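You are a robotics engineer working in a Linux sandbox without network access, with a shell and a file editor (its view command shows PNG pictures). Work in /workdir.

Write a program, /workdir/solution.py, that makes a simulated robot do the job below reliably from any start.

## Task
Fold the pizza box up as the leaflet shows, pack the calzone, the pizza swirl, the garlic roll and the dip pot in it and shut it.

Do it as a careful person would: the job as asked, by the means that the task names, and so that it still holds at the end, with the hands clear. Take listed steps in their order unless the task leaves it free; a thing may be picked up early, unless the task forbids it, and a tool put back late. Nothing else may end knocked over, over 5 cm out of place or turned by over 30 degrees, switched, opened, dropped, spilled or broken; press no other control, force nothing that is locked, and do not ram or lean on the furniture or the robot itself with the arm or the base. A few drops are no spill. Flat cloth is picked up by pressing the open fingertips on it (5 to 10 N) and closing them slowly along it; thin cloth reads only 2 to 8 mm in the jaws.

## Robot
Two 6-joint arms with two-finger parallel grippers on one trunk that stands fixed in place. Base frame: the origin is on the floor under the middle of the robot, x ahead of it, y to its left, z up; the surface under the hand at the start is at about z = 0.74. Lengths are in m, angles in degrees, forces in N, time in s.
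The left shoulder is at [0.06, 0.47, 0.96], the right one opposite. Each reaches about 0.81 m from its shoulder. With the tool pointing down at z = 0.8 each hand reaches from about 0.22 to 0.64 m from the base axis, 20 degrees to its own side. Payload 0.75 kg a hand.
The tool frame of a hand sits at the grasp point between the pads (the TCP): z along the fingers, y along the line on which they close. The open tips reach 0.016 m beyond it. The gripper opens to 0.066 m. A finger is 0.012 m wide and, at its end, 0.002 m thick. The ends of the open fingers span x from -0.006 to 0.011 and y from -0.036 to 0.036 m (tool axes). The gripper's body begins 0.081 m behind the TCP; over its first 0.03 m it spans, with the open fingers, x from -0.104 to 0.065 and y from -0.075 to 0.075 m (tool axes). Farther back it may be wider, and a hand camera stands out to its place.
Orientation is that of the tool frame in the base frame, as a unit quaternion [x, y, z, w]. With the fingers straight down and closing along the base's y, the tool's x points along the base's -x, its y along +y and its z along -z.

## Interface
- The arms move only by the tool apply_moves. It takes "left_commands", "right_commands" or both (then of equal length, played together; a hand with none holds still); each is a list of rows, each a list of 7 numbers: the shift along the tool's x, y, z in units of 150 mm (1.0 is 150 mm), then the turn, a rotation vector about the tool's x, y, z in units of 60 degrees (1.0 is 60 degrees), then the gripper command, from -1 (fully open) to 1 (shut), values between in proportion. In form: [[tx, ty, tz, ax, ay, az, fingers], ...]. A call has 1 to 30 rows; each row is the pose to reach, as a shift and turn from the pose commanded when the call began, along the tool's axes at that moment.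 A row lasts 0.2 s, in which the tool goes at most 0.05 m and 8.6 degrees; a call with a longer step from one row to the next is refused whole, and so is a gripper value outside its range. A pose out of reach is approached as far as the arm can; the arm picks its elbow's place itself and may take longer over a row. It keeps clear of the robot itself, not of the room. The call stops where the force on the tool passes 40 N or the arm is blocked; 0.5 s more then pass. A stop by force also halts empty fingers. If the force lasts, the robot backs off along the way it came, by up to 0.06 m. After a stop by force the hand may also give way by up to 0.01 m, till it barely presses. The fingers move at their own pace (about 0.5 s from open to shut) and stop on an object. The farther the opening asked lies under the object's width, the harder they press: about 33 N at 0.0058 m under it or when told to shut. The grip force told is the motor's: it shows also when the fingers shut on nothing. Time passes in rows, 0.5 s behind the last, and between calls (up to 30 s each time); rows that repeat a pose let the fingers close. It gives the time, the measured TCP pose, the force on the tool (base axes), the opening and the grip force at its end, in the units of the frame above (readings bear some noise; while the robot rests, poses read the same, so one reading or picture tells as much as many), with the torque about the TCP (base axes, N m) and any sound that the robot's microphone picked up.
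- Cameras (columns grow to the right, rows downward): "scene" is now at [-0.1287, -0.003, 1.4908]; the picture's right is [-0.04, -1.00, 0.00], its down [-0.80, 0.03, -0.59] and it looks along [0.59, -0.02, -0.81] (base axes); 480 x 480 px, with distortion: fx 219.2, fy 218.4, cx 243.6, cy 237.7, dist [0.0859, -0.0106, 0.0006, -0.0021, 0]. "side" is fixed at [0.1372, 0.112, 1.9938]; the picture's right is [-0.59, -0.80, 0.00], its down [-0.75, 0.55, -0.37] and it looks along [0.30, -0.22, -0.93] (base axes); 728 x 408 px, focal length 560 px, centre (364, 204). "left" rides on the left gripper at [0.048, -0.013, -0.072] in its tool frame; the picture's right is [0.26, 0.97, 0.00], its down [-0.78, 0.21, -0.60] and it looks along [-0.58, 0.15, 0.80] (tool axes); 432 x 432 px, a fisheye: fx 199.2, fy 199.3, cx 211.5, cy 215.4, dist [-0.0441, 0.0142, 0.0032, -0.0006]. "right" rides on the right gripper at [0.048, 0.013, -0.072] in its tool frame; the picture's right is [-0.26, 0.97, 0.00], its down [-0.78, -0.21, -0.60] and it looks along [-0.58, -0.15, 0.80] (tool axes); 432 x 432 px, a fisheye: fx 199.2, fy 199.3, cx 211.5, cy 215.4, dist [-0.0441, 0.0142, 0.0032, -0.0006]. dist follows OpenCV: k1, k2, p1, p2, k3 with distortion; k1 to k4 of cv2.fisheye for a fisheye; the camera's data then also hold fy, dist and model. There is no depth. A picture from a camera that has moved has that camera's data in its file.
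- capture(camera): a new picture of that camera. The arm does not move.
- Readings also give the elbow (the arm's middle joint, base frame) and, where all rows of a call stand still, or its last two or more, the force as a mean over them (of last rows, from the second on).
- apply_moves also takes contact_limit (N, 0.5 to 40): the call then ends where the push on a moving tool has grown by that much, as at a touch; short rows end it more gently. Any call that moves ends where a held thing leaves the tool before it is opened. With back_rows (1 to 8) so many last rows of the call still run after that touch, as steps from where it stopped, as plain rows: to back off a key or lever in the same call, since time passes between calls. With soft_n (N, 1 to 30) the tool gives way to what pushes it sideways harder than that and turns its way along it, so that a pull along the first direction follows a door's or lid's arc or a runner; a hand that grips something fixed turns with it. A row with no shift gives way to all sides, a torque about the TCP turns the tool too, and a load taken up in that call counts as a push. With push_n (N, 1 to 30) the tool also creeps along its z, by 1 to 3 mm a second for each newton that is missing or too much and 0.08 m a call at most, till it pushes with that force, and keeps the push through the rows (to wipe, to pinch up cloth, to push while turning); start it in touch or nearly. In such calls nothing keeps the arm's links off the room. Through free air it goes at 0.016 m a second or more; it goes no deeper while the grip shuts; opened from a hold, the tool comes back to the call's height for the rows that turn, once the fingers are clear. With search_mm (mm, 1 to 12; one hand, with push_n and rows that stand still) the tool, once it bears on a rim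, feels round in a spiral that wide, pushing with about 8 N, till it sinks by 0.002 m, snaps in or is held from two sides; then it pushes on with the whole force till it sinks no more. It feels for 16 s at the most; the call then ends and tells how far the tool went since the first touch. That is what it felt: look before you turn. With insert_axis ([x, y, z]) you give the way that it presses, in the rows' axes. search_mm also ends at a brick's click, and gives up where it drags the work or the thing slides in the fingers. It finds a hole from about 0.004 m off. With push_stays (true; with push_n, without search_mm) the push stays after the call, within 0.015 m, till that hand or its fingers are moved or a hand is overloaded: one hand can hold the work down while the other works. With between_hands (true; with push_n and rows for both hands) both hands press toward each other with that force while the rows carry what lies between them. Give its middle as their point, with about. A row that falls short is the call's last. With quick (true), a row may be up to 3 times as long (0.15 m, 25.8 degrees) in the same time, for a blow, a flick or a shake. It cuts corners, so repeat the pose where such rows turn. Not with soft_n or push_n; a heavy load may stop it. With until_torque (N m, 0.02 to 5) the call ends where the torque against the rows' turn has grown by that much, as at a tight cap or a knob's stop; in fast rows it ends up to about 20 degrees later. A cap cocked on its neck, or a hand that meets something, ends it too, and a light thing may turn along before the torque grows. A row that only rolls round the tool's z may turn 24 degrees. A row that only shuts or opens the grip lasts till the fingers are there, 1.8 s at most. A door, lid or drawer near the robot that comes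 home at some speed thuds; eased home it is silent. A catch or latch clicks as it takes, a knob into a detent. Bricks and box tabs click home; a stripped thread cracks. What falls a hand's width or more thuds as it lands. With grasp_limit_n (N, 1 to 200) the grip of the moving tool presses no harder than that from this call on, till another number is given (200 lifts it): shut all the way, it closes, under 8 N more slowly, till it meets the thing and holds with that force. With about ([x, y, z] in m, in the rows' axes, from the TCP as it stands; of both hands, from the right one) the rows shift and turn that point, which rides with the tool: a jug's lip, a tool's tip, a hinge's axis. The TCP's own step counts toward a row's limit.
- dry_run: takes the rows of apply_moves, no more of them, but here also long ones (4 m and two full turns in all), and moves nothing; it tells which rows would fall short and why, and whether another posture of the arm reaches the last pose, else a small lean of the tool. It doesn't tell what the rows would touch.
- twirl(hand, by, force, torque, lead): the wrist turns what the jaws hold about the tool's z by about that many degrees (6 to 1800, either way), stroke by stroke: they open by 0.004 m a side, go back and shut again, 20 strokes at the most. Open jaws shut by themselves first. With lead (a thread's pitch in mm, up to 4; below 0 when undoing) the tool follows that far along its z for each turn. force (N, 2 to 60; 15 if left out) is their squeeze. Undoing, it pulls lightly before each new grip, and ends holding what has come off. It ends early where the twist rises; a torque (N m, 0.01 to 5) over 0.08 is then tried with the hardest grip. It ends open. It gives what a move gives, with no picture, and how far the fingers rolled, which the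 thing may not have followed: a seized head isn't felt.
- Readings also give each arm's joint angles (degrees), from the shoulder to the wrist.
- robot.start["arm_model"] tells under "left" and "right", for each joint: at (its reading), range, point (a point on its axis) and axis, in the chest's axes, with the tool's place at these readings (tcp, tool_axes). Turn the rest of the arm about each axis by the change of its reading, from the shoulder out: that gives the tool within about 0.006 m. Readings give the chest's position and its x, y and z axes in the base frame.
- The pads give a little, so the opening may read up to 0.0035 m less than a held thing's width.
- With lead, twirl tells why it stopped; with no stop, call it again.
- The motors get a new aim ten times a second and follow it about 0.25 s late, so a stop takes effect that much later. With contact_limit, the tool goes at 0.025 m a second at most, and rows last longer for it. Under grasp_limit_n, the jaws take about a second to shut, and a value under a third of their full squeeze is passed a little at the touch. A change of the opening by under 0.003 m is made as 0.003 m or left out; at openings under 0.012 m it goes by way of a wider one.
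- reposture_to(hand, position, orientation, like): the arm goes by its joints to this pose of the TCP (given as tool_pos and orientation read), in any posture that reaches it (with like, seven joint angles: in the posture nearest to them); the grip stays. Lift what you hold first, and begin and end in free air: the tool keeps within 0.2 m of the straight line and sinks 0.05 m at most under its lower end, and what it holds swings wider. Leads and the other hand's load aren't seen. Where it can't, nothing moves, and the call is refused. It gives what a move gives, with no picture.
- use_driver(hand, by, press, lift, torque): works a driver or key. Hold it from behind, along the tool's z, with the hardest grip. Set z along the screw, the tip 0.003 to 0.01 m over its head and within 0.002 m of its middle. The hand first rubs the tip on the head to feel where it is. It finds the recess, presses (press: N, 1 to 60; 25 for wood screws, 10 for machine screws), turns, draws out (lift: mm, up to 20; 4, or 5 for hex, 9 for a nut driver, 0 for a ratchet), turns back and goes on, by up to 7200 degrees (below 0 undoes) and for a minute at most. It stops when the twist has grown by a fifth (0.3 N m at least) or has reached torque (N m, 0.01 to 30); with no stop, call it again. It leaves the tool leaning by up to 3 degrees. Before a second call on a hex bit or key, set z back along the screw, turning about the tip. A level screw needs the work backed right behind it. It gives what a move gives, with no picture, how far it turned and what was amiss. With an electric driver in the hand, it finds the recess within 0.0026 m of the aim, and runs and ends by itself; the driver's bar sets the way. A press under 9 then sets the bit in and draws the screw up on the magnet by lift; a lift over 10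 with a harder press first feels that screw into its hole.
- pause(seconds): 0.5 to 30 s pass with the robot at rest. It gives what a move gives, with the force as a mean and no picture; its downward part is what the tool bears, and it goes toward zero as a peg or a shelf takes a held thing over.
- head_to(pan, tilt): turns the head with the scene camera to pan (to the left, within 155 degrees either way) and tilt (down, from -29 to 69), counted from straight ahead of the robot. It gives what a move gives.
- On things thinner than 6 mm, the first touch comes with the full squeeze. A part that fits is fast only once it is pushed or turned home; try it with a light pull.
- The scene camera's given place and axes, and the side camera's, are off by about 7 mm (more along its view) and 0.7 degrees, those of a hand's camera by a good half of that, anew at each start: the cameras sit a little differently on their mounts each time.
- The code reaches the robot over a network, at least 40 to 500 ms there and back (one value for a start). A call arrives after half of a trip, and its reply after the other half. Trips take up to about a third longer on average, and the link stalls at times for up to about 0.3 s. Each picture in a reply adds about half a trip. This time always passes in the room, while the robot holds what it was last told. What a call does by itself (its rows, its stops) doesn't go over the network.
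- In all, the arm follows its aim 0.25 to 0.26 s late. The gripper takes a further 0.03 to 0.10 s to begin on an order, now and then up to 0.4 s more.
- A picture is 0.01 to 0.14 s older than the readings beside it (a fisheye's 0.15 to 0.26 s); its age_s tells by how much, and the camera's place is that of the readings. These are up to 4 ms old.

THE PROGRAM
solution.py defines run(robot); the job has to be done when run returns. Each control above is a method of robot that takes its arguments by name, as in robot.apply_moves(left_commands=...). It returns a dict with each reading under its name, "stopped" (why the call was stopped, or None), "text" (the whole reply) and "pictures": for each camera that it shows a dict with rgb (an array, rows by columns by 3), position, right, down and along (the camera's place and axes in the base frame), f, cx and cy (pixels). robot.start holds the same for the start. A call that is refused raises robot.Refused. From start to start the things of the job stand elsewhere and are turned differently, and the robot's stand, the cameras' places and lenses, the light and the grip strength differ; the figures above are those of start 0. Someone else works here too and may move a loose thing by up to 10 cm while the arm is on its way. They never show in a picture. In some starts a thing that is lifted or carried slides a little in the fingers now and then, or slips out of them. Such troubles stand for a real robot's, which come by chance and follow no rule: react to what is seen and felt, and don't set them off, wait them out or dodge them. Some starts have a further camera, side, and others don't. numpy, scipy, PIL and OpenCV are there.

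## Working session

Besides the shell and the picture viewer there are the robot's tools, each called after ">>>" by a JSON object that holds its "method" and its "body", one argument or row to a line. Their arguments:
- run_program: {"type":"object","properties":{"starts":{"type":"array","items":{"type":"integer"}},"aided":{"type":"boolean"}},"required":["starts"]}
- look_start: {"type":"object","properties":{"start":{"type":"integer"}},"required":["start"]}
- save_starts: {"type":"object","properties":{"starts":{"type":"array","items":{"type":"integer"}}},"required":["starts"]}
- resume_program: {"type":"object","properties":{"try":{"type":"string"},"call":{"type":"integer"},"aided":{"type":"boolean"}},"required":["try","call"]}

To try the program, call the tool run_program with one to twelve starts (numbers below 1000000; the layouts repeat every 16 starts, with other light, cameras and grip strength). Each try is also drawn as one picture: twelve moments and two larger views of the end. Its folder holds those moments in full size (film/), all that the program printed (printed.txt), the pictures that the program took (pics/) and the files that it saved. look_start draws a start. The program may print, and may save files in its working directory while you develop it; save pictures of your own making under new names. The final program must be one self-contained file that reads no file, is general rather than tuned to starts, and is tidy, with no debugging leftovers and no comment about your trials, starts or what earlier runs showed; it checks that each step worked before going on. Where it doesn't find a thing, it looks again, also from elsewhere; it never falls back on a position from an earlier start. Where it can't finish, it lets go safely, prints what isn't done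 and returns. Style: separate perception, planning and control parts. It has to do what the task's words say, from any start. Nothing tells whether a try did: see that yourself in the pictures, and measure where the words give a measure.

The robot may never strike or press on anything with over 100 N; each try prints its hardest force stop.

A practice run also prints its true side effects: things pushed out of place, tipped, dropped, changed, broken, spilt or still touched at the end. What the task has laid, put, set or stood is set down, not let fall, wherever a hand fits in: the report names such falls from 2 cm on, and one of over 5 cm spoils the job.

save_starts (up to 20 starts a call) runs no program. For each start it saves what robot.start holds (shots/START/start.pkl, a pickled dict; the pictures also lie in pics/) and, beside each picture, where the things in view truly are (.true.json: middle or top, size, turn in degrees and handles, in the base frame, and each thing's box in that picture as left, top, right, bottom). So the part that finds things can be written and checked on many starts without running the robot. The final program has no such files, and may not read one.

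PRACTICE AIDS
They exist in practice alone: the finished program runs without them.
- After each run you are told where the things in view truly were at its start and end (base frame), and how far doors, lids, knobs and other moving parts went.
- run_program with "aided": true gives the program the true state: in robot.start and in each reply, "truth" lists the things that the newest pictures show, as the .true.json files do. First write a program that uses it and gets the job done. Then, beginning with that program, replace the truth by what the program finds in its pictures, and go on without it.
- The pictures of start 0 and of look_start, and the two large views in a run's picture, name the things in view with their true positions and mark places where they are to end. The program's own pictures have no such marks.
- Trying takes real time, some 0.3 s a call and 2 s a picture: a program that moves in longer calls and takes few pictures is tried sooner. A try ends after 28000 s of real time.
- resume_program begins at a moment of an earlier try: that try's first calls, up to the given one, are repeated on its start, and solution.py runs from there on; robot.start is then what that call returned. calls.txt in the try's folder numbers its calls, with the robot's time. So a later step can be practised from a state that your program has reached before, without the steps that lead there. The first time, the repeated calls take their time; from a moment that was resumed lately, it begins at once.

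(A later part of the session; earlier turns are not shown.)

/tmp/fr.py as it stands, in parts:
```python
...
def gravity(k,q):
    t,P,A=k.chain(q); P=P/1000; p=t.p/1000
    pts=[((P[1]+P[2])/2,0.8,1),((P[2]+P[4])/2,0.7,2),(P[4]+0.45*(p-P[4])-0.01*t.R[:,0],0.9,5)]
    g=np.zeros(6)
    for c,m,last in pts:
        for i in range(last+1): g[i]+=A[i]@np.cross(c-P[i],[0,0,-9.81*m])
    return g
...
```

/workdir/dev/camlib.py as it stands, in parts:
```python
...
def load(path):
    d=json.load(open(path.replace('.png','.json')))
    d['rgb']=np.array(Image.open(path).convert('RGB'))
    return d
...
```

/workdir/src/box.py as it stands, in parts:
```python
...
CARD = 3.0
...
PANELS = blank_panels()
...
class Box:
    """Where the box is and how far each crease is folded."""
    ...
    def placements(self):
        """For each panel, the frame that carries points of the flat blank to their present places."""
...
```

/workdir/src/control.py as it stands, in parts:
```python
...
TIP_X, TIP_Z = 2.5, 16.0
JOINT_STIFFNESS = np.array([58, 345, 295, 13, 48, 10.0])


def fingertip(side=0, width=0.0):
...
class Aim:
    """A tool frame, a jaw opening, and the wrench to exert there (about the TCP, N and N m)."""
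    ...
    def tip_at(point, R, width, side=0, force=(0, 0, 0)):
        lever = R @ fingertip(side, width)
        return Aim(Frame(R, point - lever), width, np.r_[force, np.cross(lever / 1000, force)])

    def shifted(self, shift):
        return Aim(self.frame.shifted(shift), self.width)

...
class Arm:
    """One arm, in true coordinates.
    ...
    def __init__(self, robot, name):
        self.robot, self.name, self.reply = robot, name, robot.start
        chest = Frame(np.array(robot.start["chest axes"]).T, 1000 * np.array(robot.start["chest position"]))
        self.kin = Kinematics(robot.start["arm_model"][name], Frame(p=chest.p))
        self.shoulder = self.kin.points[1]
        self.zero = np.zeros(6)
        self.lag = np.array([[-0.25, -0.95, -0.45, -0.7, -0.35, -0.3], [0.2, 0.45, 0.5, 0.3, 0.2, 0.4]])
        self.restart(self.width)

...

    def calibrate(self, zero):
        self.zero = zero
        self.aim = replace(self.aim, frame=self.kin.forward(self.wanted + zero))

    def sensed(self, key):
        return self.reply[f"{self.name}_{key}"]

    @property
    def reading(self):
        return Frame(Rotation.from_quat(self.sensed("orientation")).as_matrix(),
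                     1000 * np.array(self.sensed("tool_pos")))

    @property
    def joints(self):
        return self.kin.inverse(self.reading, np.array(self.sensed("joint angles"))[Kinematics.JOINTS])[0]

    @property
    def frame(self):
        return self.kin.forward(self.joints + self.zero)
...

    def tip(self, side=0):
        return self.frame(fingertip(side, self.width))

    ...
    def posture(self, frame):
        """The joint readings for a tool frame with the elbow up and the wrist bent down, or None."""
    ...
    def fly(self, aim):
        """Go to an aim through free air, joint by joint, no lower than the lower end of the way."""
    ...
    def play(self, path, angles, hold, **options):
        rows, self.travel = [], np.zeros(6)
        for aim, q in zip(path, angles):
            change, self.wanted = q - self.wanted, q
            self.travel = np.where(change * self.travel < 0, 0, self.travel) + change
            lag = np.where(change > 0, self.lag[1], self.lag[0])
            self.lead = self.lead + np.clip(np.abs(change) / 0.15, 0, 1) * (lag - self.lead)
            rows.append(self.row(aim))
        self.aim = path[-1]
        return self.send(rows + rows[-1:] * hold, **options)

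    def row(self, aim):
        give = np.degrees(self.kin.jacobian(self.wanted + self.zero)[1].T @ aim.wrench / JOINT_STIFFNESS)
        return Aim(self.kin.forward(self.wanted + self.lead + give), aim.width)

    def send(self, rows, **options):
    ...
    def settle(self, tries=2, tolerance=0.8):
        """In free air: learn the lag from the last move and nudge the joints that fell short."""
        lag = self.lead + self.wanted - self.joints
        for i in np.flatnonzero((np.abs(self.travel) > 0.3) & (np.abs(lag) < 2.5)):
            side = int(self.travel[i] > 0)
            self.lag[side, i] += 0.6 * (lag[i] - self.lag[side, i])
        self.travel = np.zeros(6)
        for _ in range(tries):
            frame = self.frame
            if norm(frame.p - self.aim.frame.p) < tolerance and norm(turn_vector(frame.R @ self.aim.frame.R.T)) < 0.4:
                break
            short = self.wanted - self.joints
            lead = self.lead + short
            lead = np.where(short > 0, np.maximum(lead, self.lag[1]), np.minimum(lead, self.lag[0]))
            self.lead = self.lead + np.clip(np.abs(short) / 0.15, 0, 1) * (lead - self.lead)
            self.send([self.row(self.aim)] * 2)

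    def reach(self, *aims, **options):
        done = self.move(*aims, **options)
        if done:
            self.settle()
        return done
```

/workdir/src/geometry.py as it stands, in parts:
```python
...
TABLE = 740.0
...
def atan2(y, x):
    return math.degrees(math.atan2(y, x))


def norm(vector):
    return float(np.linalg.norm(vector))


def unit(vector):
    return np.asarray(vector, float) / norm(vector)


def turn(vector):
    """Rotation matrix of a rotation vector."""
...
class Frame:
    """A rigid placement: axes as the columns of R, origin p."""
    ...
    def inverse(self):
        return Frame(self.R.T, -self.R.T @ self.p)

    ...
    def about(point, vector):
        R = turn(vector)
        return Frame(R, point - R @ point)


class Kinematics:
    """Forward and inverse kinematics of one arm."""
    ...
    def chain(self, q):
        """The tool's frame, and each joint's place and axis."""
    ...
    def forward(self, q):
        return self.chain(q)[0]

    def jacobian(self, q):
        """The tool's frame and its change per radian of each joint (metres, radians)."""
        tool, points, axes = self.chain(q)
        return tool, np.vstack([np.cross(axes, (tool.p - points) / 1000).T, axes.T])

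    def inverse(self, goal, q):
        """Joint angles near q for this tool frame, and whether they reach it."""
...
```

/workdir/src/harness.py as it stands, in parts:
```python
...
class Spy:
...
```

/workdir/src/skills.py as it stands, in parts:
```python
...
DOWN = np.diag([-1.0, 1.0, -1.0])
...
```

```bash
cd /workdir; cat >> /tmp/fr.py <<'E'
print()
for s,h in ((9,'right'),(0,'left')):
    am,out=pickle.load(open(f'/workdir/runs/049_start{s}/fr.pkl','rb')); k=Kinematics(am[h],Frame(p=[0,0,960])); D=[o for o in out if o[0]==h]
    for i in range(0,len(D),4):
        q=D[i][1]; E=np.array([o[4] for o in D[i:i+4]]); T=np.array([k.jacobian(q)[1].T@o[6] for o in D[i:i+4]])
        print('g %.1f'%gravity(k,q)[1],'e1',E[:,1],'t1',T[:,1].round(1),'e2',E[:,2],'t2',T[:,2].round(1),'e4',E[:,4],'t4',T[:,4].round(1))
E
python3 /tmp/fr.py | tail -16
```

```text
g 3.3 e1 [ 0.74  0.66 -0.24 -0.41] t1 [-0.9 -0.9  1.4  1.4] e2 [ 0.19  0.26 -0.42 -0.54] t2 [-1.1 -1.5  1.5  1.6] e4 [ 0.42  0.18 -0.12 -0.01] t4 [-0.2 -0.5  0.2  0.2]
g 4.9 e1 [ 0.52  0.6  -0.66 -0.67] t1 [-1.2 -1.   1.7  1.5] e2 [ 0.59  0.32 -0.19 -0.18] t2 [-1.  -0.1  1.5  1.4] e4 [ 0.11  0.03 -0.09 -0.36] t4 [ 0.   0.5 -0.  -0.1]
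g 6.9 e1 [ 0.39  0.42 -1.1  -1.14] t1 [-1.5 -1.6  2.4  1.3] e2 [ 0.35  0.38 -0.06 -0.1 ] t2 [-1.2 -1.2  1.8  0.4] e4 [ 0.14 -0.   -0.6  -0.41] t4 [-0.2 -0.3  0.3 -0.2]
g 8.5 e1 [ 0.09  0.1  -1.56 -1.52] t1 [-1.9 -2.   2.9  2.4] e2 [ 0.72  0.77 -0.13  0.08] t2 [-1.7 -1.4  1.4  1.4] e4 [-0.37 -0.22 -0.58 -0.43] t4 [-0.6 -0.4 -0.1 -0. ]
g 8.7 e1 [ 0.28  0.04 -1.5  -1.63] t1 [-2.7 -1.5  2.2  3.4] e2 [ 0.32  0.7  -0.33 -0.02] t2 [-2.4 -0.3  1.3  2.2] e4 [-0.23 -0.53 -0.48 -0.66] t4 [-0.9  0.2  0.3  0.5]
g 6.4 e1 [ 0.01  0.49 -0.92 -0.96] t1 [-1.1 -1.3  2.2  1.8] e2 [ 0.56 -0.04 -0.56 -0.36] t2 [-0.8 -1.   1.3  0.7] e4 [-0.19  0.28 -0.12 -0.24] t4 [-0.  -0.1 -0.3 -0.5]
g 6.3 e1 [ 0.24  0.39 -0.94 -0.75] t1 [-1.3 -1.1  1.5  1.4] e2 [ 0.77  0.56 -0.27 -0.36] t2 [-1.3 -0.9  0.8  0.5] e4 [-0.02  0.15 -0.08 -0.06] t4 [-0.2 -0.1 -0.3 -0.5]
g 6.2 e1 [ 0.5   0.31 -0.96 -0.87] t1 [-0.8 -0.7  2.6  2.4] e2 [ 0.4   0.61 -0.24 -0.35] t2 [-0.7 -0.5  2.   2.1] e4 [ 0.14  0.09 -0.29 -0.15] t4 [-0.2 -0.3  0.3  0.2]
g 3.3 e1 [-0.02 -0.12 -0.62 -1.  ] t1 [-0.7 -1.1  1.1  1.3] e2 [-0.16  0.02 -0.81 -0.78] t2 [-0.9 -1.8  0.6  2. ] e4 [0.32 0.47 0.19 0.12] t4 [-0.2 -0.5 -0.2  0.6]
g 5.0 e1 [ 0.02  0.09 -0.99 -0.93] t1 [-1.1 -1.   1.7  1.4] e2 [ 0.28  0.39 -0.65 -0.61] t2 [-1.2 -1.2  1.6  0.5] e4 [0.45 0.49 0.19 0.23] t4 [-0.3 -0.3  0.2 -0.3]
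g 6.9 e1 [-0.25 -0.58 -1.76 -1.74] t1 [-1.7 -1.5  2.3  2.3] e2 [-0.    0.54 -0.72 -0.71] t2 [-1.6 -1.4  2.   1.3] e4 [ 0.28 -0.33 -0.17 -0.21] t4 [-0.4 -0.4  0.5 -0. ]
g 8.6 e1 [-0.33 -0.53 -1.93 -2.27] t1 [-1.5 -1.7  2.7  2.8] e2 [-0.09 -0.23 -0.99 -0.4 ] t2 [-1.5 -2.2  1.8  1.8] e4 [ 0.09  0.03  0.05 -0.31] t4 [-0.7 -1.1  0.3  0.2]
g 8.7 e1 [-0.61 -0.54 -2.03 -2.  ] t1 [-2.4 -2.   3.3  2.3] e2 [ 0.15  0.19 -0.84 -0.82] t2 [-1.3 -1.4  2.3  0.6] e4 [-0.02  0.02 -0.24 -0.12] t4 [-0.3 -0.5  0.7 -0.3]
g 6.3 e1 [-0.09 -0.24 -1.46 -1.24] t1 [-1.4 -0.9  1.7  1.2] e2 [ 0.04  0.05 -0.68 -0.91] t2 [-1.1 -1.5  1.4 -0.3] e4 [ 0.49  0.49 -0.07  0.49] t4 [-0.  -0.5  0.  -0.8]
g 6.2 e1 [-0.33 -0.24 -1.57 -1.54] t1 [-0.5 -1.5  2.4  2.1] e2 [ 0.38  0.07 -0.76 -0.84] t2 [-0.9 -1.6  2.1  1.7] e4 [0.12 0.67 0.26 0.34] t4 [-0.4 -0.6  0.4  0.5]
```

```bash
cd /workdir; cat > src/vision.py <<'E'
from box import *

# ---------------------------------------------------------------------------
# Perception: pictures, and the box's edges in them
# ---------------------------------------------------------------------------


def stated_frame(picture):
    axes = Rotation.from_matrix(np.array([picture[key] for key in ("right", "down", "along")]).T).as_matrix()
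    return Frame(axes, 1000 * np.array(picture["position"]))


def nudge(values):
    """A small correction from three shifts and three turns."""
    return Frame(turn(values[3:6]), values[:3])


class View:
    """A picture and its camera's frame: x to the right, y down, z along the line of sight."""

    def __init__(self, picture, frame):
        self.picture, self.frame = picture, frame
        self.rgb = np.asarray(picture["rgb"], np.float32)
        grey = self.rgb.mean(2)
        dark = cv2.morphologyEx(np.uint8(grey < 0.38 * np.percentile(grey, 92)), cv2.MORPH_OPEN, np.ones((5, 5)))
        self.usable = 1.0 - cv2.dilate(dark, np.ones((7, 7)))
        self.shade = np.log(self.rgb @ np.float32([0, 0.35, 0.65]) + 20)
        self.slopes = {}

    def project(self, points, frame=None):
        frame, lens = frame or self.frame, self.picture
        x, y, z = np.moveaxis((points - frame.p) @ frame.R, -1, 0)
        k = list(lens.get("dist", [])) + [0] * 5
        if lens.get("model") == "fisheye":
            radius = np.hypot(x, y) + 1e-9
            angle = np.minimum(np.arctan2(radius, z), 1.7)
            a2 = angle * angle
            scale = angle * (1 + a2 * (k[0] + a2 * (k[1] + a2 * (k[2] + a2 * k[3])))) / radius
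            x, y = x * scale, y * scale
        else:
            x, y = x / np.maximum(z, 1), y / np.maximum(z, 1)
            r2 = np.minimum(x * x + y * y, 4)
            scale = 1 + r2 * (k[0] + r2 * (k[1] + r2 * k[4]))
            x, y = (x * scale + 2 * k[2] * x * y + k[3] * (r2 + 2 * x * x),
                    y * scale + 2 * k[3] * x * y + k[2] * (r2 + 2 * y * y))
        return np.stack([lens["f"] * x + lens["cx"], lens.get("fy", lens["f"]) * y + lens["cy"]], -1)

    @staticmethod
    def at(image, pixels):
        """The image's values at a two-dimensional array of pixels; zero outside it."""
        return cv2.remap(image.astype(np.float32, copy=False), pixels.astype(np.float32), None, cv2.INTER_LINEAR)

    def darkening(self, pixels, normals, blur):
        """How fast the picture darkens along the normals, and how fast it changes across them."""
        if blur not in self.slopes:
            smooth = cv2.GaussianBlur(self.shade, (0, 0), blur)
            self.slopes[blur] = np.dstack([g * self.usable * blur for g in np.gradient(smooth)[::-1]])
        slope = self.at(self.slopes[blur], pixels)
        return (-slope[..., 0] * normals[..., 0] - slope[..., 1] * normals[..., 1],
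                np.abs(slope[..., 0] * normals[..., 1] - slope[..., 1] * normals[..., 0]))

    def from_above(self, xs, ys, height=0.0):
        """A level plane as seen in this picture, x along the rows: colours, and where they can be used."""
        pixels = self.project(np.stack(np.meshgrid(xs, ys, [TABLE + height], indexing="ij"), -1)[:, :, 0])
        return self.at(self.rgb, pixels), self.at(self.usable, pixels) > 0.99


def inside(outline, points):
    """Which of the points lie within a polygon."""
    a = np.asarray(outline, float)
    b = np.roll(a, -1, 0)
    x, y = points[..., :1], points[..., 1:2]
    crossing = a[:, 0] + (y - a[:, 1]) * (b[:, 0] - a[:, 0]) / (b[:, 1] - a[:, 1] + 1e-12)
    return (((a[:, 1] > y) != (b[:, 1] > y)) & (x < crossing)).sum(-1) % 2 == 1


def outline_samples(spacing=5.0):
    """Points round every panel of the blank, with their panel, outward direction and crease, if on one."""
    samples = []
    for name, panel in PANELS.items():
        joined = {other: other for other in PANELS if PANELS[other].parent == name}
        joined |= {panel.parent: name} if panel.parent else {}
        corners = np.array(panel.outline, float)
        for a, b in zip(corners, np.roll(corners, -1, 0)):
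            count = int(norm(b - a) / spacing)
            for point in np.linspace(a, b, 2 * count + 1)[1::2]:
                out = unit([b[1] - a[1], a[0] - b[0]])
                out = -out if inside(corners, point + 0.5 * out) else out
                crease = [c for other, c in joined.items() if inside(PANELS[other].outline, point + 0.5 * out)]
                samples.append((name, [*point, 0], [*out, 0], crease[0] if crease else ""))
    return [np.array(column) for column in zip(*samples)]


class Edges:
    """The box's edges that a camera can see, each on that face of its panel which is turned to the camera."""

    PANEL, POINT, OUT, CREASE = outline_samples()

    def __init__(self, box, view, panels=PANELS):
        frames, eye = box.placements(), view.frame.p
        folded = [""] + [name for name, angle in box.angles.items() if angle > 50]
        chosen = np.isin(self.PANEL, list(panels)) & np.isin(self.CREASE, folded)
        self.panel, self.flat, out = self.PANEL[chosen], self.POINT[chosen], self.OUT[chosen]
        self.cut = self.CREASE[chosen] == ""
        for name in panels:
            inner, mine = frames[name].inverse()(eye)[2] > CARD / 2, self.panel == name
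            self.flat[mine, 2] = CARD if inner else 0
            self.flat[mine & ~self.cut] += out[mine & ~self.cut] * (-CARD / 2 if inner else CARD / 4)
        points = self.points(box)
        pixels = view.project(points)
        along = view.project(self.points(box, np.cross(out, Z))) - pixels
        normals = along[:, ::-1] * [1, -1] / (np.linalg.norm(along, axis=1, keepdims=True) + 1e-9)
        outward = view.project(self.points(box, out)) - pixels
        self.normals = normals * np.where((normals * outward).sum(1, keepdims=True) < 0, -1, 1)
        self.scale = np.linalg.norm(along, axis=1)
        seen = self.scale > 0.08
        for name, frame in frames.items():
            start, ends = frame.inverse()(eye) - Z * CARD / 2, frame.inverse()(points) - Z * CARD / 2
            behind = np.flatnonzero((start[2] * ends[:, 2] < 0) & (self.panel != name))
            share = start[2] / (start[2] - ends[behind, 2:])
            seen[behind] &= ~inside(PANELS[name].outline, start + share * (ends[behind] - start))
        self.keep(seen)

    def keep(self, chosen):
        for key in ("panel", "flat", "cut", "normals", "scale"):
            setattr(self, key, getattr(self, key)[chosen])
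        return self

    def points(self, box, offset=0.0):
        frames, flat = box.placements(), self.flat + offset
        points = np.empty_like(flat)
        for name in set(self.panel):
            points[self.panel == name] = frames[name](flat[self.panel == name])
        return points

    def evidence(self, view, pixels, blur, spin=0.0):
        """From 0 to 1, how well the picture shows each edge at these pixels (one row per guess)."""
        along, across = view.darkening(pixels, self.normals @ turn(Z * spin)[:2, :2], blur)
        strength = np.maximum(np.where(self.cut, along, 0.7 * np.abs(along)) - across, 0)
        return strength / (strength + 0.03)

    def match(self, view, pixels, reach):
        """Where each edge is found within `reach` pixels, and whether it is found at all."""
        offsets = np.arange(-reach - 0.5, reach + 0.6, 0.5)
        rows = pixels[None] + offsets[:, None, None] * self.normals
        along, across = view.darkening(rows, self.normals, 0.8)
        strength = np.where(self.cut, along, np.abs(along))
        peaks = (strength[1:-1] >= strength[:-2]) & (strength[1:-1] > strength[2:]) & (strength > across)[1:-1]
        merit = peaks * np.minimum(strength[1:-1], 0.08) * np.exp(-(offsets[1:-1, None] / reach) ** 2)
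        best, column = 1 + merit.argmax(0), np.arange(len(pixels))
        before, peak, after = (strength[best + i, column] for i in (-1, 0, 1))
        shift = offsets[best] + 0.25 * (before - after) / np.minimum(before - 2 * peak + after, -1e-9)
        found = (merit.max(0) > 0) & (peak > 0.012)
        return pixels + np.where(found, shift, 0)[:, None] * self.normals, found


def solve(residuals, start, spread, rounds=4, centre=None, softness=0.6):
    """Robust Gauss-Newton on pixel residuals, with a prior of the given spread about `centre`."""
    values, spread = np.array(start, float), np.asarray(spread, float)
    centre = np.array(start if centre is None else centre, float)
    for _ in range(rounds):
        errors = residuals(values)
        J = np.stack([(residuals(values + step) - errors) * 1e3 for step in np.diag(spread) * 1e-3], 1)
        change = np.zeros(len(values))
        for _ in range(6):
            weights = 1 / (1 + ((errors + J @ change) / softness) ** 2)
            change = -np.linalg.solve(J.T @ (J * weights[:, None]) + np.eye(len(values)),
                                      J.T @ (weights * errors) + (values - centre) / spread)
        values = values + change * spread
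    return values


def search_place(box, views, reach, spin, step):
    """The box moved to where its edges fit best, within `reach` millimetres and `spin` degrees."""
    grid = np.arange(-reach, reach + step / 2, step)
    shifts = np.stack(np.meshgrid(grid, grid, [0]), -1).reshape(-1, 1, 3)
    turns = np.linspace(-spin, spin, 1 + 2 * math.ceil(spin / step * 2.5))
    scores, pivot = np.zeros((len(turns), len(shifts))), None
    for view in views:
        edges = Edges(box, view)
        if len(edges.panel):
            edges.keep(slice(None, None, 1 + len(edges.panel) // 220))
            points, blur = edges.points(box), max(1.0, round(0.7 * step * np.median(edges.scale)))
            pivot = points.mean(0) if pivot is None else pivot
            for i, angle in enumerate(turns):
                pixels = view.project(Frame.about(pivot, Z * angle)(points) + shifts)
                scores[i] += edges.evidence(view, pixels, blur, angle).sum(1)
    if pivot is None:
        return box
    i, j = np.unravel_index(scores.argmax(), scores.shape)
    return replace(box, frame=(Frame.about(pivot, Z * turns[i]) @ box.frame).shifted(shifts[j, 0]))


def refine(box, views, creases=(), reaches=(4, 2.5, 1.5)):
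    """The box with its place and the named creases fitted to the edges nearby."""
    def changed(values):
        angles = {name: box.angles[name] + value for name, value in zip(creases, values[3:])}
        return Box(box.frame @ Frame(turn(Z * values[2]), [*values[:2], 0]), {**box.angles, **angles})

    def residuals(values):
        guess = changed(values)
        return np.concatenate([((view.project(edges.points(guess)) - found) * edges.normals).sum(1)
                               for view, edges, found in matches])

    values = np.zeros(3 + len(creases))
    for reach in reaches:
        matches = [(view, *matched(changed(values), view, reach)) for view in views]
        values = solve(residuals, values, [10, 10, 3] + [4] * len(creases), 2, 0 * values, reach / 3)
    return changed(values)


def matched(box, view, reach):
    """The box's edges that are found in a view, and the pixels where they are."""
    edges = Edges(box, view)
    if not len(edges.panel):
        return edges, np.zeros((0, 2))
    pixels, found = edges.match(view, view.project(edges.points(box)), reach)
    return edges.keep(found), pixels[found]


def support(box, views, panels=PANELS):
    """How many points of these panels' cut edges are in sight, and the share of them that the pictures confirm."""
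    hits = [np.zeros(0, bool)]
    for view in views:
        edges = Edges(box, view, panels)
        if edges.cut.any():
            pixels = view.project(edges.keep(edges.cut).points(box))
            hits.append(edges.match(view, pixels, 1.5)[1][view.at(view.usable, pixels[None])[0] > 0.99])
    hits = np.concatenate(hits)
    return len(hits), hits.sum() / max(len(hits), 1)


def find_blank(view):
    """The flat blank, wherever it lies in front of the robot."""
    guesses = [search_place(Box(Frame(turn(Z * yaw), [380, -170, TABLE])), [view], 220, 15, 10) for yaw in (-30, 0, 30)]
    fits = [refine(search_place(guess, [view], 12, 4, 3), [view], reaches=(2.5, 1.5)) for guess in guesses]
    return max(fits, key=lambda box: np.prod(support(box, [view])))
E
cat >> src/box.py <<'E'


    @property
    def yaw(self):
        return atan2(self.frame.R[1, 0], self.frame.R[0, 0])
E
python3 - <<'E'
import re
s=open('/workdir/src/box.py').read(); s=s.replace("})\n\n\n    @property","})\n\n    @property"); open('/workdir/src/box.py','w').write(s)
E
cat > /tmp/v1.py <<'E'
import sys,pickle,json,time; sys.path.insert(0,'/workdir/src')
from vision import *
np.set_printoptions(precision=1,suppress=True)
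for s in range(16):
    st=pickle.load(open(f'/workdir/shots/{s}/start.pkl','rb')); p=st['pictures']['scene']; v=View(p,stated_frame(p))
    T=json.load(open(f'/workdir/shots/{s}/pics/000_scene.true.json')); T=T if isinstance(T,list) else T['things']; t=[x for x in T if x['name']=='pizza box'][0]
    t0=time.time(); b=find_blank(v)
    print(s,b.frame.p[:2]-1000*np.array(t['centre'][:2]),'%.1f'%((b.yaw-t['yaw'])%360-180),'n %d share %.2f'%support(b,[v]),'%.1fs'%(time.time()-t0))
E
python3 /tmp/v1.py
```

```text
0 [12.9 -9.3] -0.7 n 384 share 0.84 0.8s
1 [18.7 -5.8] -0.5 n 392 share 0.93 0.8s
2 [19.3 -9.5] 0.3 n 416 share 0.71 0.7s
3 [1.1 9.8] 0.4 n 363 share 0.85 0.7s
4 [ -6.4 -13.9] -0.2 n 313 share 0.85 0.7s
5 [  2.  -10.8] 0.1 n 402 share 0.90 0.7s
6 [-1.3 -3.1] 0.1 n 380 share 0.94 0.7s
7 [ 2.1 -2. ] 1.1 n 348 share 0.92 0.7s
8 [20.7 -4.9] 0.2 n 304 share 0.78 0.7s
9 [ 4.1 -6.6] -1.2 n 398 share 0.92 0.8s
10 [3.1 8. ] -0.0 n 404 share 0.95 0.8s
11 [14.  -0.4] -0.0 n 387 share 0.75 0.8s
12 [-5.5 -9.6] 0.1 n 410 share 0.92 0.7s
13 [ 2.9 -4.1] -0.6 n 315 share 0.81 0.8s
14 [  3.3 -13.6] -0.4 n 300 share 0.96 0.8s
15 [9.2 6.2] 1.4 n 333 share 0.77 0.8s
```

```bash
cd /workdir; cp -r src src_old; python3 - <<'E'
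s=open('src/control.py').read()
s=s.replace("""JOINT_STIFFNESS = np.array([58, 345, 295, 13, 48, 10.0])
""","""JOINT_STIFFNESS = np.array([58, 345, 295, 13, 48, 10.0])
JOINT_FRICTION = np.array([0.25, 0.15, 0.37, 0.3, 0.22, 0.3])
""")
s=s.replace("""        self.zero = np.zeros(6)
        self.lag = np.array([[-0.25, -0.95, -0.45, -0.7, -0.35, -0.3], [0.2, 0.45, 0.5, 0.3, 0.2, 0.4]])
""","""        self.zero, self.mount = np.zeros(6), Frame()
        self.sag = np.array([0, -0.35, 0, 0, 0, 0])
""")
s=s.replace("""    def calibrate(self, zero):
        self.zero = zero
""","""    def calibrate(self, zero, mount):
        self.zero, self.mount = zero, mount
""")
s=s.replace("""    def tip(self, side=0):""","""    @property
    def load(self):
        \"\"\"For each joint, its load relative to the usual one; only the shoulder's varies much.\"\"\"
        tool, points, _ = self.kin.chain(self.wanted)
        levers = np.hypot(*(np.array([points[2], points[4], tool.p]) - self.shoulder)[:, :2].T)
        return np.array([1, levers @ [0.75, 0.85, 0.4] / 610, 1, 1, 1, 1])

    @property
    def lag(self):
        \"\"\"How far each joint stays behind its command when falling and when rising.\"\"\"
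        load = self.load
        return self.sag * load + np.outer([-1, 1], JOINT_FRICTION + [0, 0.48 * load[1], 0, 0, 0, 0])

    def tip(self, side=0):""")
s=s.replace("""            lag = np.where(change > 0, self.lag[1], self.lag[0])
""","""            lag = np.where(change < 0, *self.lag)
""")
s=s.replace("""        lag = self.lead + self.wanted - self.joints
        for i in np.flatnonzero((np.abs(self.travel) > 0.3) & (np.abs(lag) < 2.5)):
            side = int(self.travel[i] > 0)
            self.lag[side, i] += 0.6 * (lag[i] - self.lag[side, i])
""","""        surprise = self.lead + self.wanted - self.joints - np.where(self.travel < 0, *self.lag)
        self.sag += 0.4 * surprise / self.load * ((np.abs(self.travel) > 0.3) & (np.abs(surprise) < 2))
""")
s=s.replace("""    def reach(self""","""    def rest(self):
        \"\"\"Take the lead out of the command, so that the arm does not creep on while it stands.\"\"\"
        self.lead = self.lag.mean(0)
        self.send([self.row(self.aim)])

    def reach(self""")
open('src/control.py','w').write(s)
E
cat > src/calib.py <<'E'
from vision import *

# ---------------------------------------------------------------------------
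# Perception: calibration of the arms and the cameras on the flat blank
# ---------------------------------------------------------------------------


@dataclass
class Shot:
    """A hand camera's picture, with the joint readings and the camera's stated place in the tool frame."""

    picture: dict
    kin: Kinematics
    joints: np.ndarray
    seat: Frame

    def frame(self, zero, mount):
        return self.kin.forward(self.joints + zero) @ self.seat @ mount


def resect(view, box, spread, reaches=(5, 3, 2, 1.5)):
    """Move a view's camera to where the box's edges fit its picture."""
    stated, values = view.frame, np.zeros(6)
    for reach in reaches:
        edges, found = matched(box, view, reach)
        points = edges.points(box)
        values = solve(lambda v: ((view.project(points, stated @ nudge(v)) - found) * edges.normals).sum(1),
                       values, spread, 2, 0 * values, reach / 3)
        view.frame = stated @ nudge(values)


def align_with_blank(view, blank):
    """Put a roughly placed camera where it must be relative to the blank; tells how well the edges then fit."""
    best, stated = (0.0, view.frame), view.frame
    for lift in (0, 15, -15):
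        view.frame = stated.shifted(Z * lift)
        apparent = search_place(search_place(blank, [view], 54, 9, 6), [view], 6, 2, 2)
        view.frame = blank.frame @ apparent.frame.inverse() @ view.frame
        resect(view, blank, [15] * 3 + [4] * 3, (8, 6, 4, 3, 2, 1.5))
        count, share = support(blank, [view])
        best = max(best, (share * (count > 120), view.frame), key=lambda fit: fit[0])
        if best[0] > 0.85:
            break
    view.frame = best[1]
    return best[0]


def calibrate(shots, blank):
    """Joint zeros and camera mount of each arm, the blank's place and the share of pictures that agree.

    `shots` holds a list of shots for each arm.
    """
    every = [(12 * i + 3, shot) for i, arm_shots in enumerate(shots) for shot in arm_shots]
    views = [View(shot.picture, shot.frame(np.zeros(6), Frame())) for _, shot in every]
    aligned = [align_with_blank(view, blank) > 0.6 for view in views]
    spread = [30, 30, 3] + ([2, 1.2, 1.2, 4, 2, 5] + [6] * 3 + [0.5] * 3) * len(shots)

    def place(values):
        return Box(blank.frame @ Frame(turn(Z * values[2]), [*values[:2], 0]))

    def camera(values, first, shot):
        return shot.frame(values[first:first + 6], nudge(values[first + 6:first + 12]))

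    def residuals(values):
        frame = place(values).frame
        return np.concatenate([((view.project(frame(edges.flat), camera(values, *key)) - found) * edges.normals).sum(1)[::3]
                               for key, view, edges, found in matches] + [[0]])

    values = np.zeros(len(spread))
    matches = [(key, view, *matched(blank, view, 1.5)) for key, view, good in zip(every, views, aligned) if good]
    for softness in (30, 5, 1.5):
        values = solve(residuals, values, spread, 2, 0 * values, softness)
    for reach in (3, 2):
        for key, view in zip(every, views):
            view.frame = camera(values, *key)
        matches = [(key, view, *matched(place(values), view, reach)) for key, view in zip(every, views)]
        values = solve(residuals, values, spread, 2, 0 * values, 1.0)
    agreeing = np.mean([support(place(values), [view])[1] > 0.55 for view in views])
    return [(part[:6], nudge(part[6:])) for part in values[3:].reshape(-1, 12)], place(values), agreeing
E
cat > solution.py <<'E'
import sys; sys.path.insert(0,'/workdir/src')
from skills import *
from calib import *
from harness import *
def view_poses(arm,blank,count):
    rng=np.random.default_rng(1); found=[]
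    right=arm.name=='right'
    while len(found)<120:
        target=blank.frame([rng.uniform(-30,30),rng.uniform(-220,60) if right else rng.uniform(-40,100),0])
        R=turn(X*rng.uniform(-30,30) if right else X*rng.uniform(-50,5))@turn(Y*rng.uniform(-30,25))@turn(Z*rng.uniform(-150,150))@DOWN
        sight=R@[-0.58,0,0.81]
        if sight[2]>-0.6: continue
        eye=target+sight/sight[2]*rng.uniform(200,260); frame=Frame(R,eye-R@[48,0,-72])
        hull=frame([[0,0,16],[-104,0,-100],[65,0,-80],[0,75,-100],[0,-75,-100],[0,0,-200]])
        if hull[:,0].max()>470 or hull[:,2].min()<TABLE+105 or (np.maximum(hull[:,0]-230,hull[:,2]-900)<0).any(): continue
        if not 270<norm(hull[-1]-arm.shoulder)<560: continue
        q=arm.posture(frame)
        if q is not None and 18<q[4]<115 and abs(q[3])<90 and abs(q[5])<160: found.append((q,frame))
    Q=np.array([q for q,_ in found])/[15,15,20,25,20,60]; chosen=[0]
    while len(chosen)<count: chosen.append(int(np.linalg.norm(Q[:,None]-Q[chosen],axis=2).min(1).argmax()))
    return [found[i][1] for i in sorted(chosen,key=lambda i:found[i][0][5])]
def run(robot):
    spy=Spy(robot); L,R=Arm(spy,'left'),Arm(spy,'right')
    park=lambda a:a.fly(Aim.tip_at(np.array([330,490*np.sign(a.shoulder[1]),1020]),DOWN,66))
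    park(L); park(R); spy.head_to(pan=-12,tilt=54)
    scene=spy.capture(camera='scene')['pictures']['scene']; blank=find_blank(View(scene,stated_frame(scene))); shots=[]
    for a in (L,R):
        shots.append([])
        for f in view_poses(a,blank,10):
            a.fly(Aim(f,66)); a.settle(0); a.reply=spy.pause(seconds=0.5); a.reply=r=spy.capture(camera=a.name); p=r['pictures'][a.name]
            shots[-1].append(Shot(p,a.kin,a.joints,a.reading.inverse()@stated_frame(p)))
        if a is R:
            a.fly(Aim.tip_at(np.array([290,-330,900]),turn(Z*90)@DOWN,66)); a.reply=spy.pause(seconds=0.5); a.reply=r=spy.capture(camera=a.name); p=r['pictures'][a.name]
            edge=Shot(p,a.kin,a.joints,a.reading.inverse()@stated_frame(p))
        park(a)
    scene2=spy.capture(camera='scene')['pictures']['scene']
    pickle.dump((scene,scene2,blank,shots,edge,spy.truth),open('cal.pkl','wb')); print(L.sag,R.sag,'wall',round(time.time()-spy.t0))
E
cat > /tmp/v2.py <<'E'
import sys,pickle,time; sys.path.insert(0,'/workdir'); from solution import *
class Rb: pass
for s in (9,14,13):
    r=Rb(); r.start=pickle.load(open(f'/workdir/shots/{s}/start.pkl','rb')); p=r.start['pictures']['scene']; b=find_blank(View(p,stated_frame(p)))
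    for h in('left','right'):
        a=Arm(r,h); t=time.time(); F=view_poses(a,b,10); Q=np.array([a.posture(f) for f in F]); print(s,h,'%.1f'%(time.time()-t),Q.min(0),Q.max(0))
E
python3 /tmp/v2.py
```

```text
9 left 0.5 [  47.4   11.9   56.2  -27.2   19.2 -157. ] [ 81.3  52.4 109.9  56.6  73.4 133.4]
9 right 0.3 [ -32.   -15.7   56.5  -29.8   27.  -156.6] [ 74.6  46.1 137.8  40.1 110.9 155.4]
14 left 0.6 [  29.6    8.1   57.3  -25.2   19.3 -156.6] [ 73.5  48.1 121.5  73.4  80.2 154. ]
14 right 0.3 [   8.8   -9.1   56.6  -38.2   29.7 -151.4] [ 91.9  40.2 136.   34.  108.7 154.9]
13 left 0.6 [  43.     2.6   57.8  -43.3   18.6 -148.1] [ 87.2  44.8 115.5  66.7  85.5 133.1]
13 right 0.3 [  -3.5  -17.2   62.3  -35.9   29.8 -156.5] [ 82.   40.1 137.4  26.3  86.  142.6]
```

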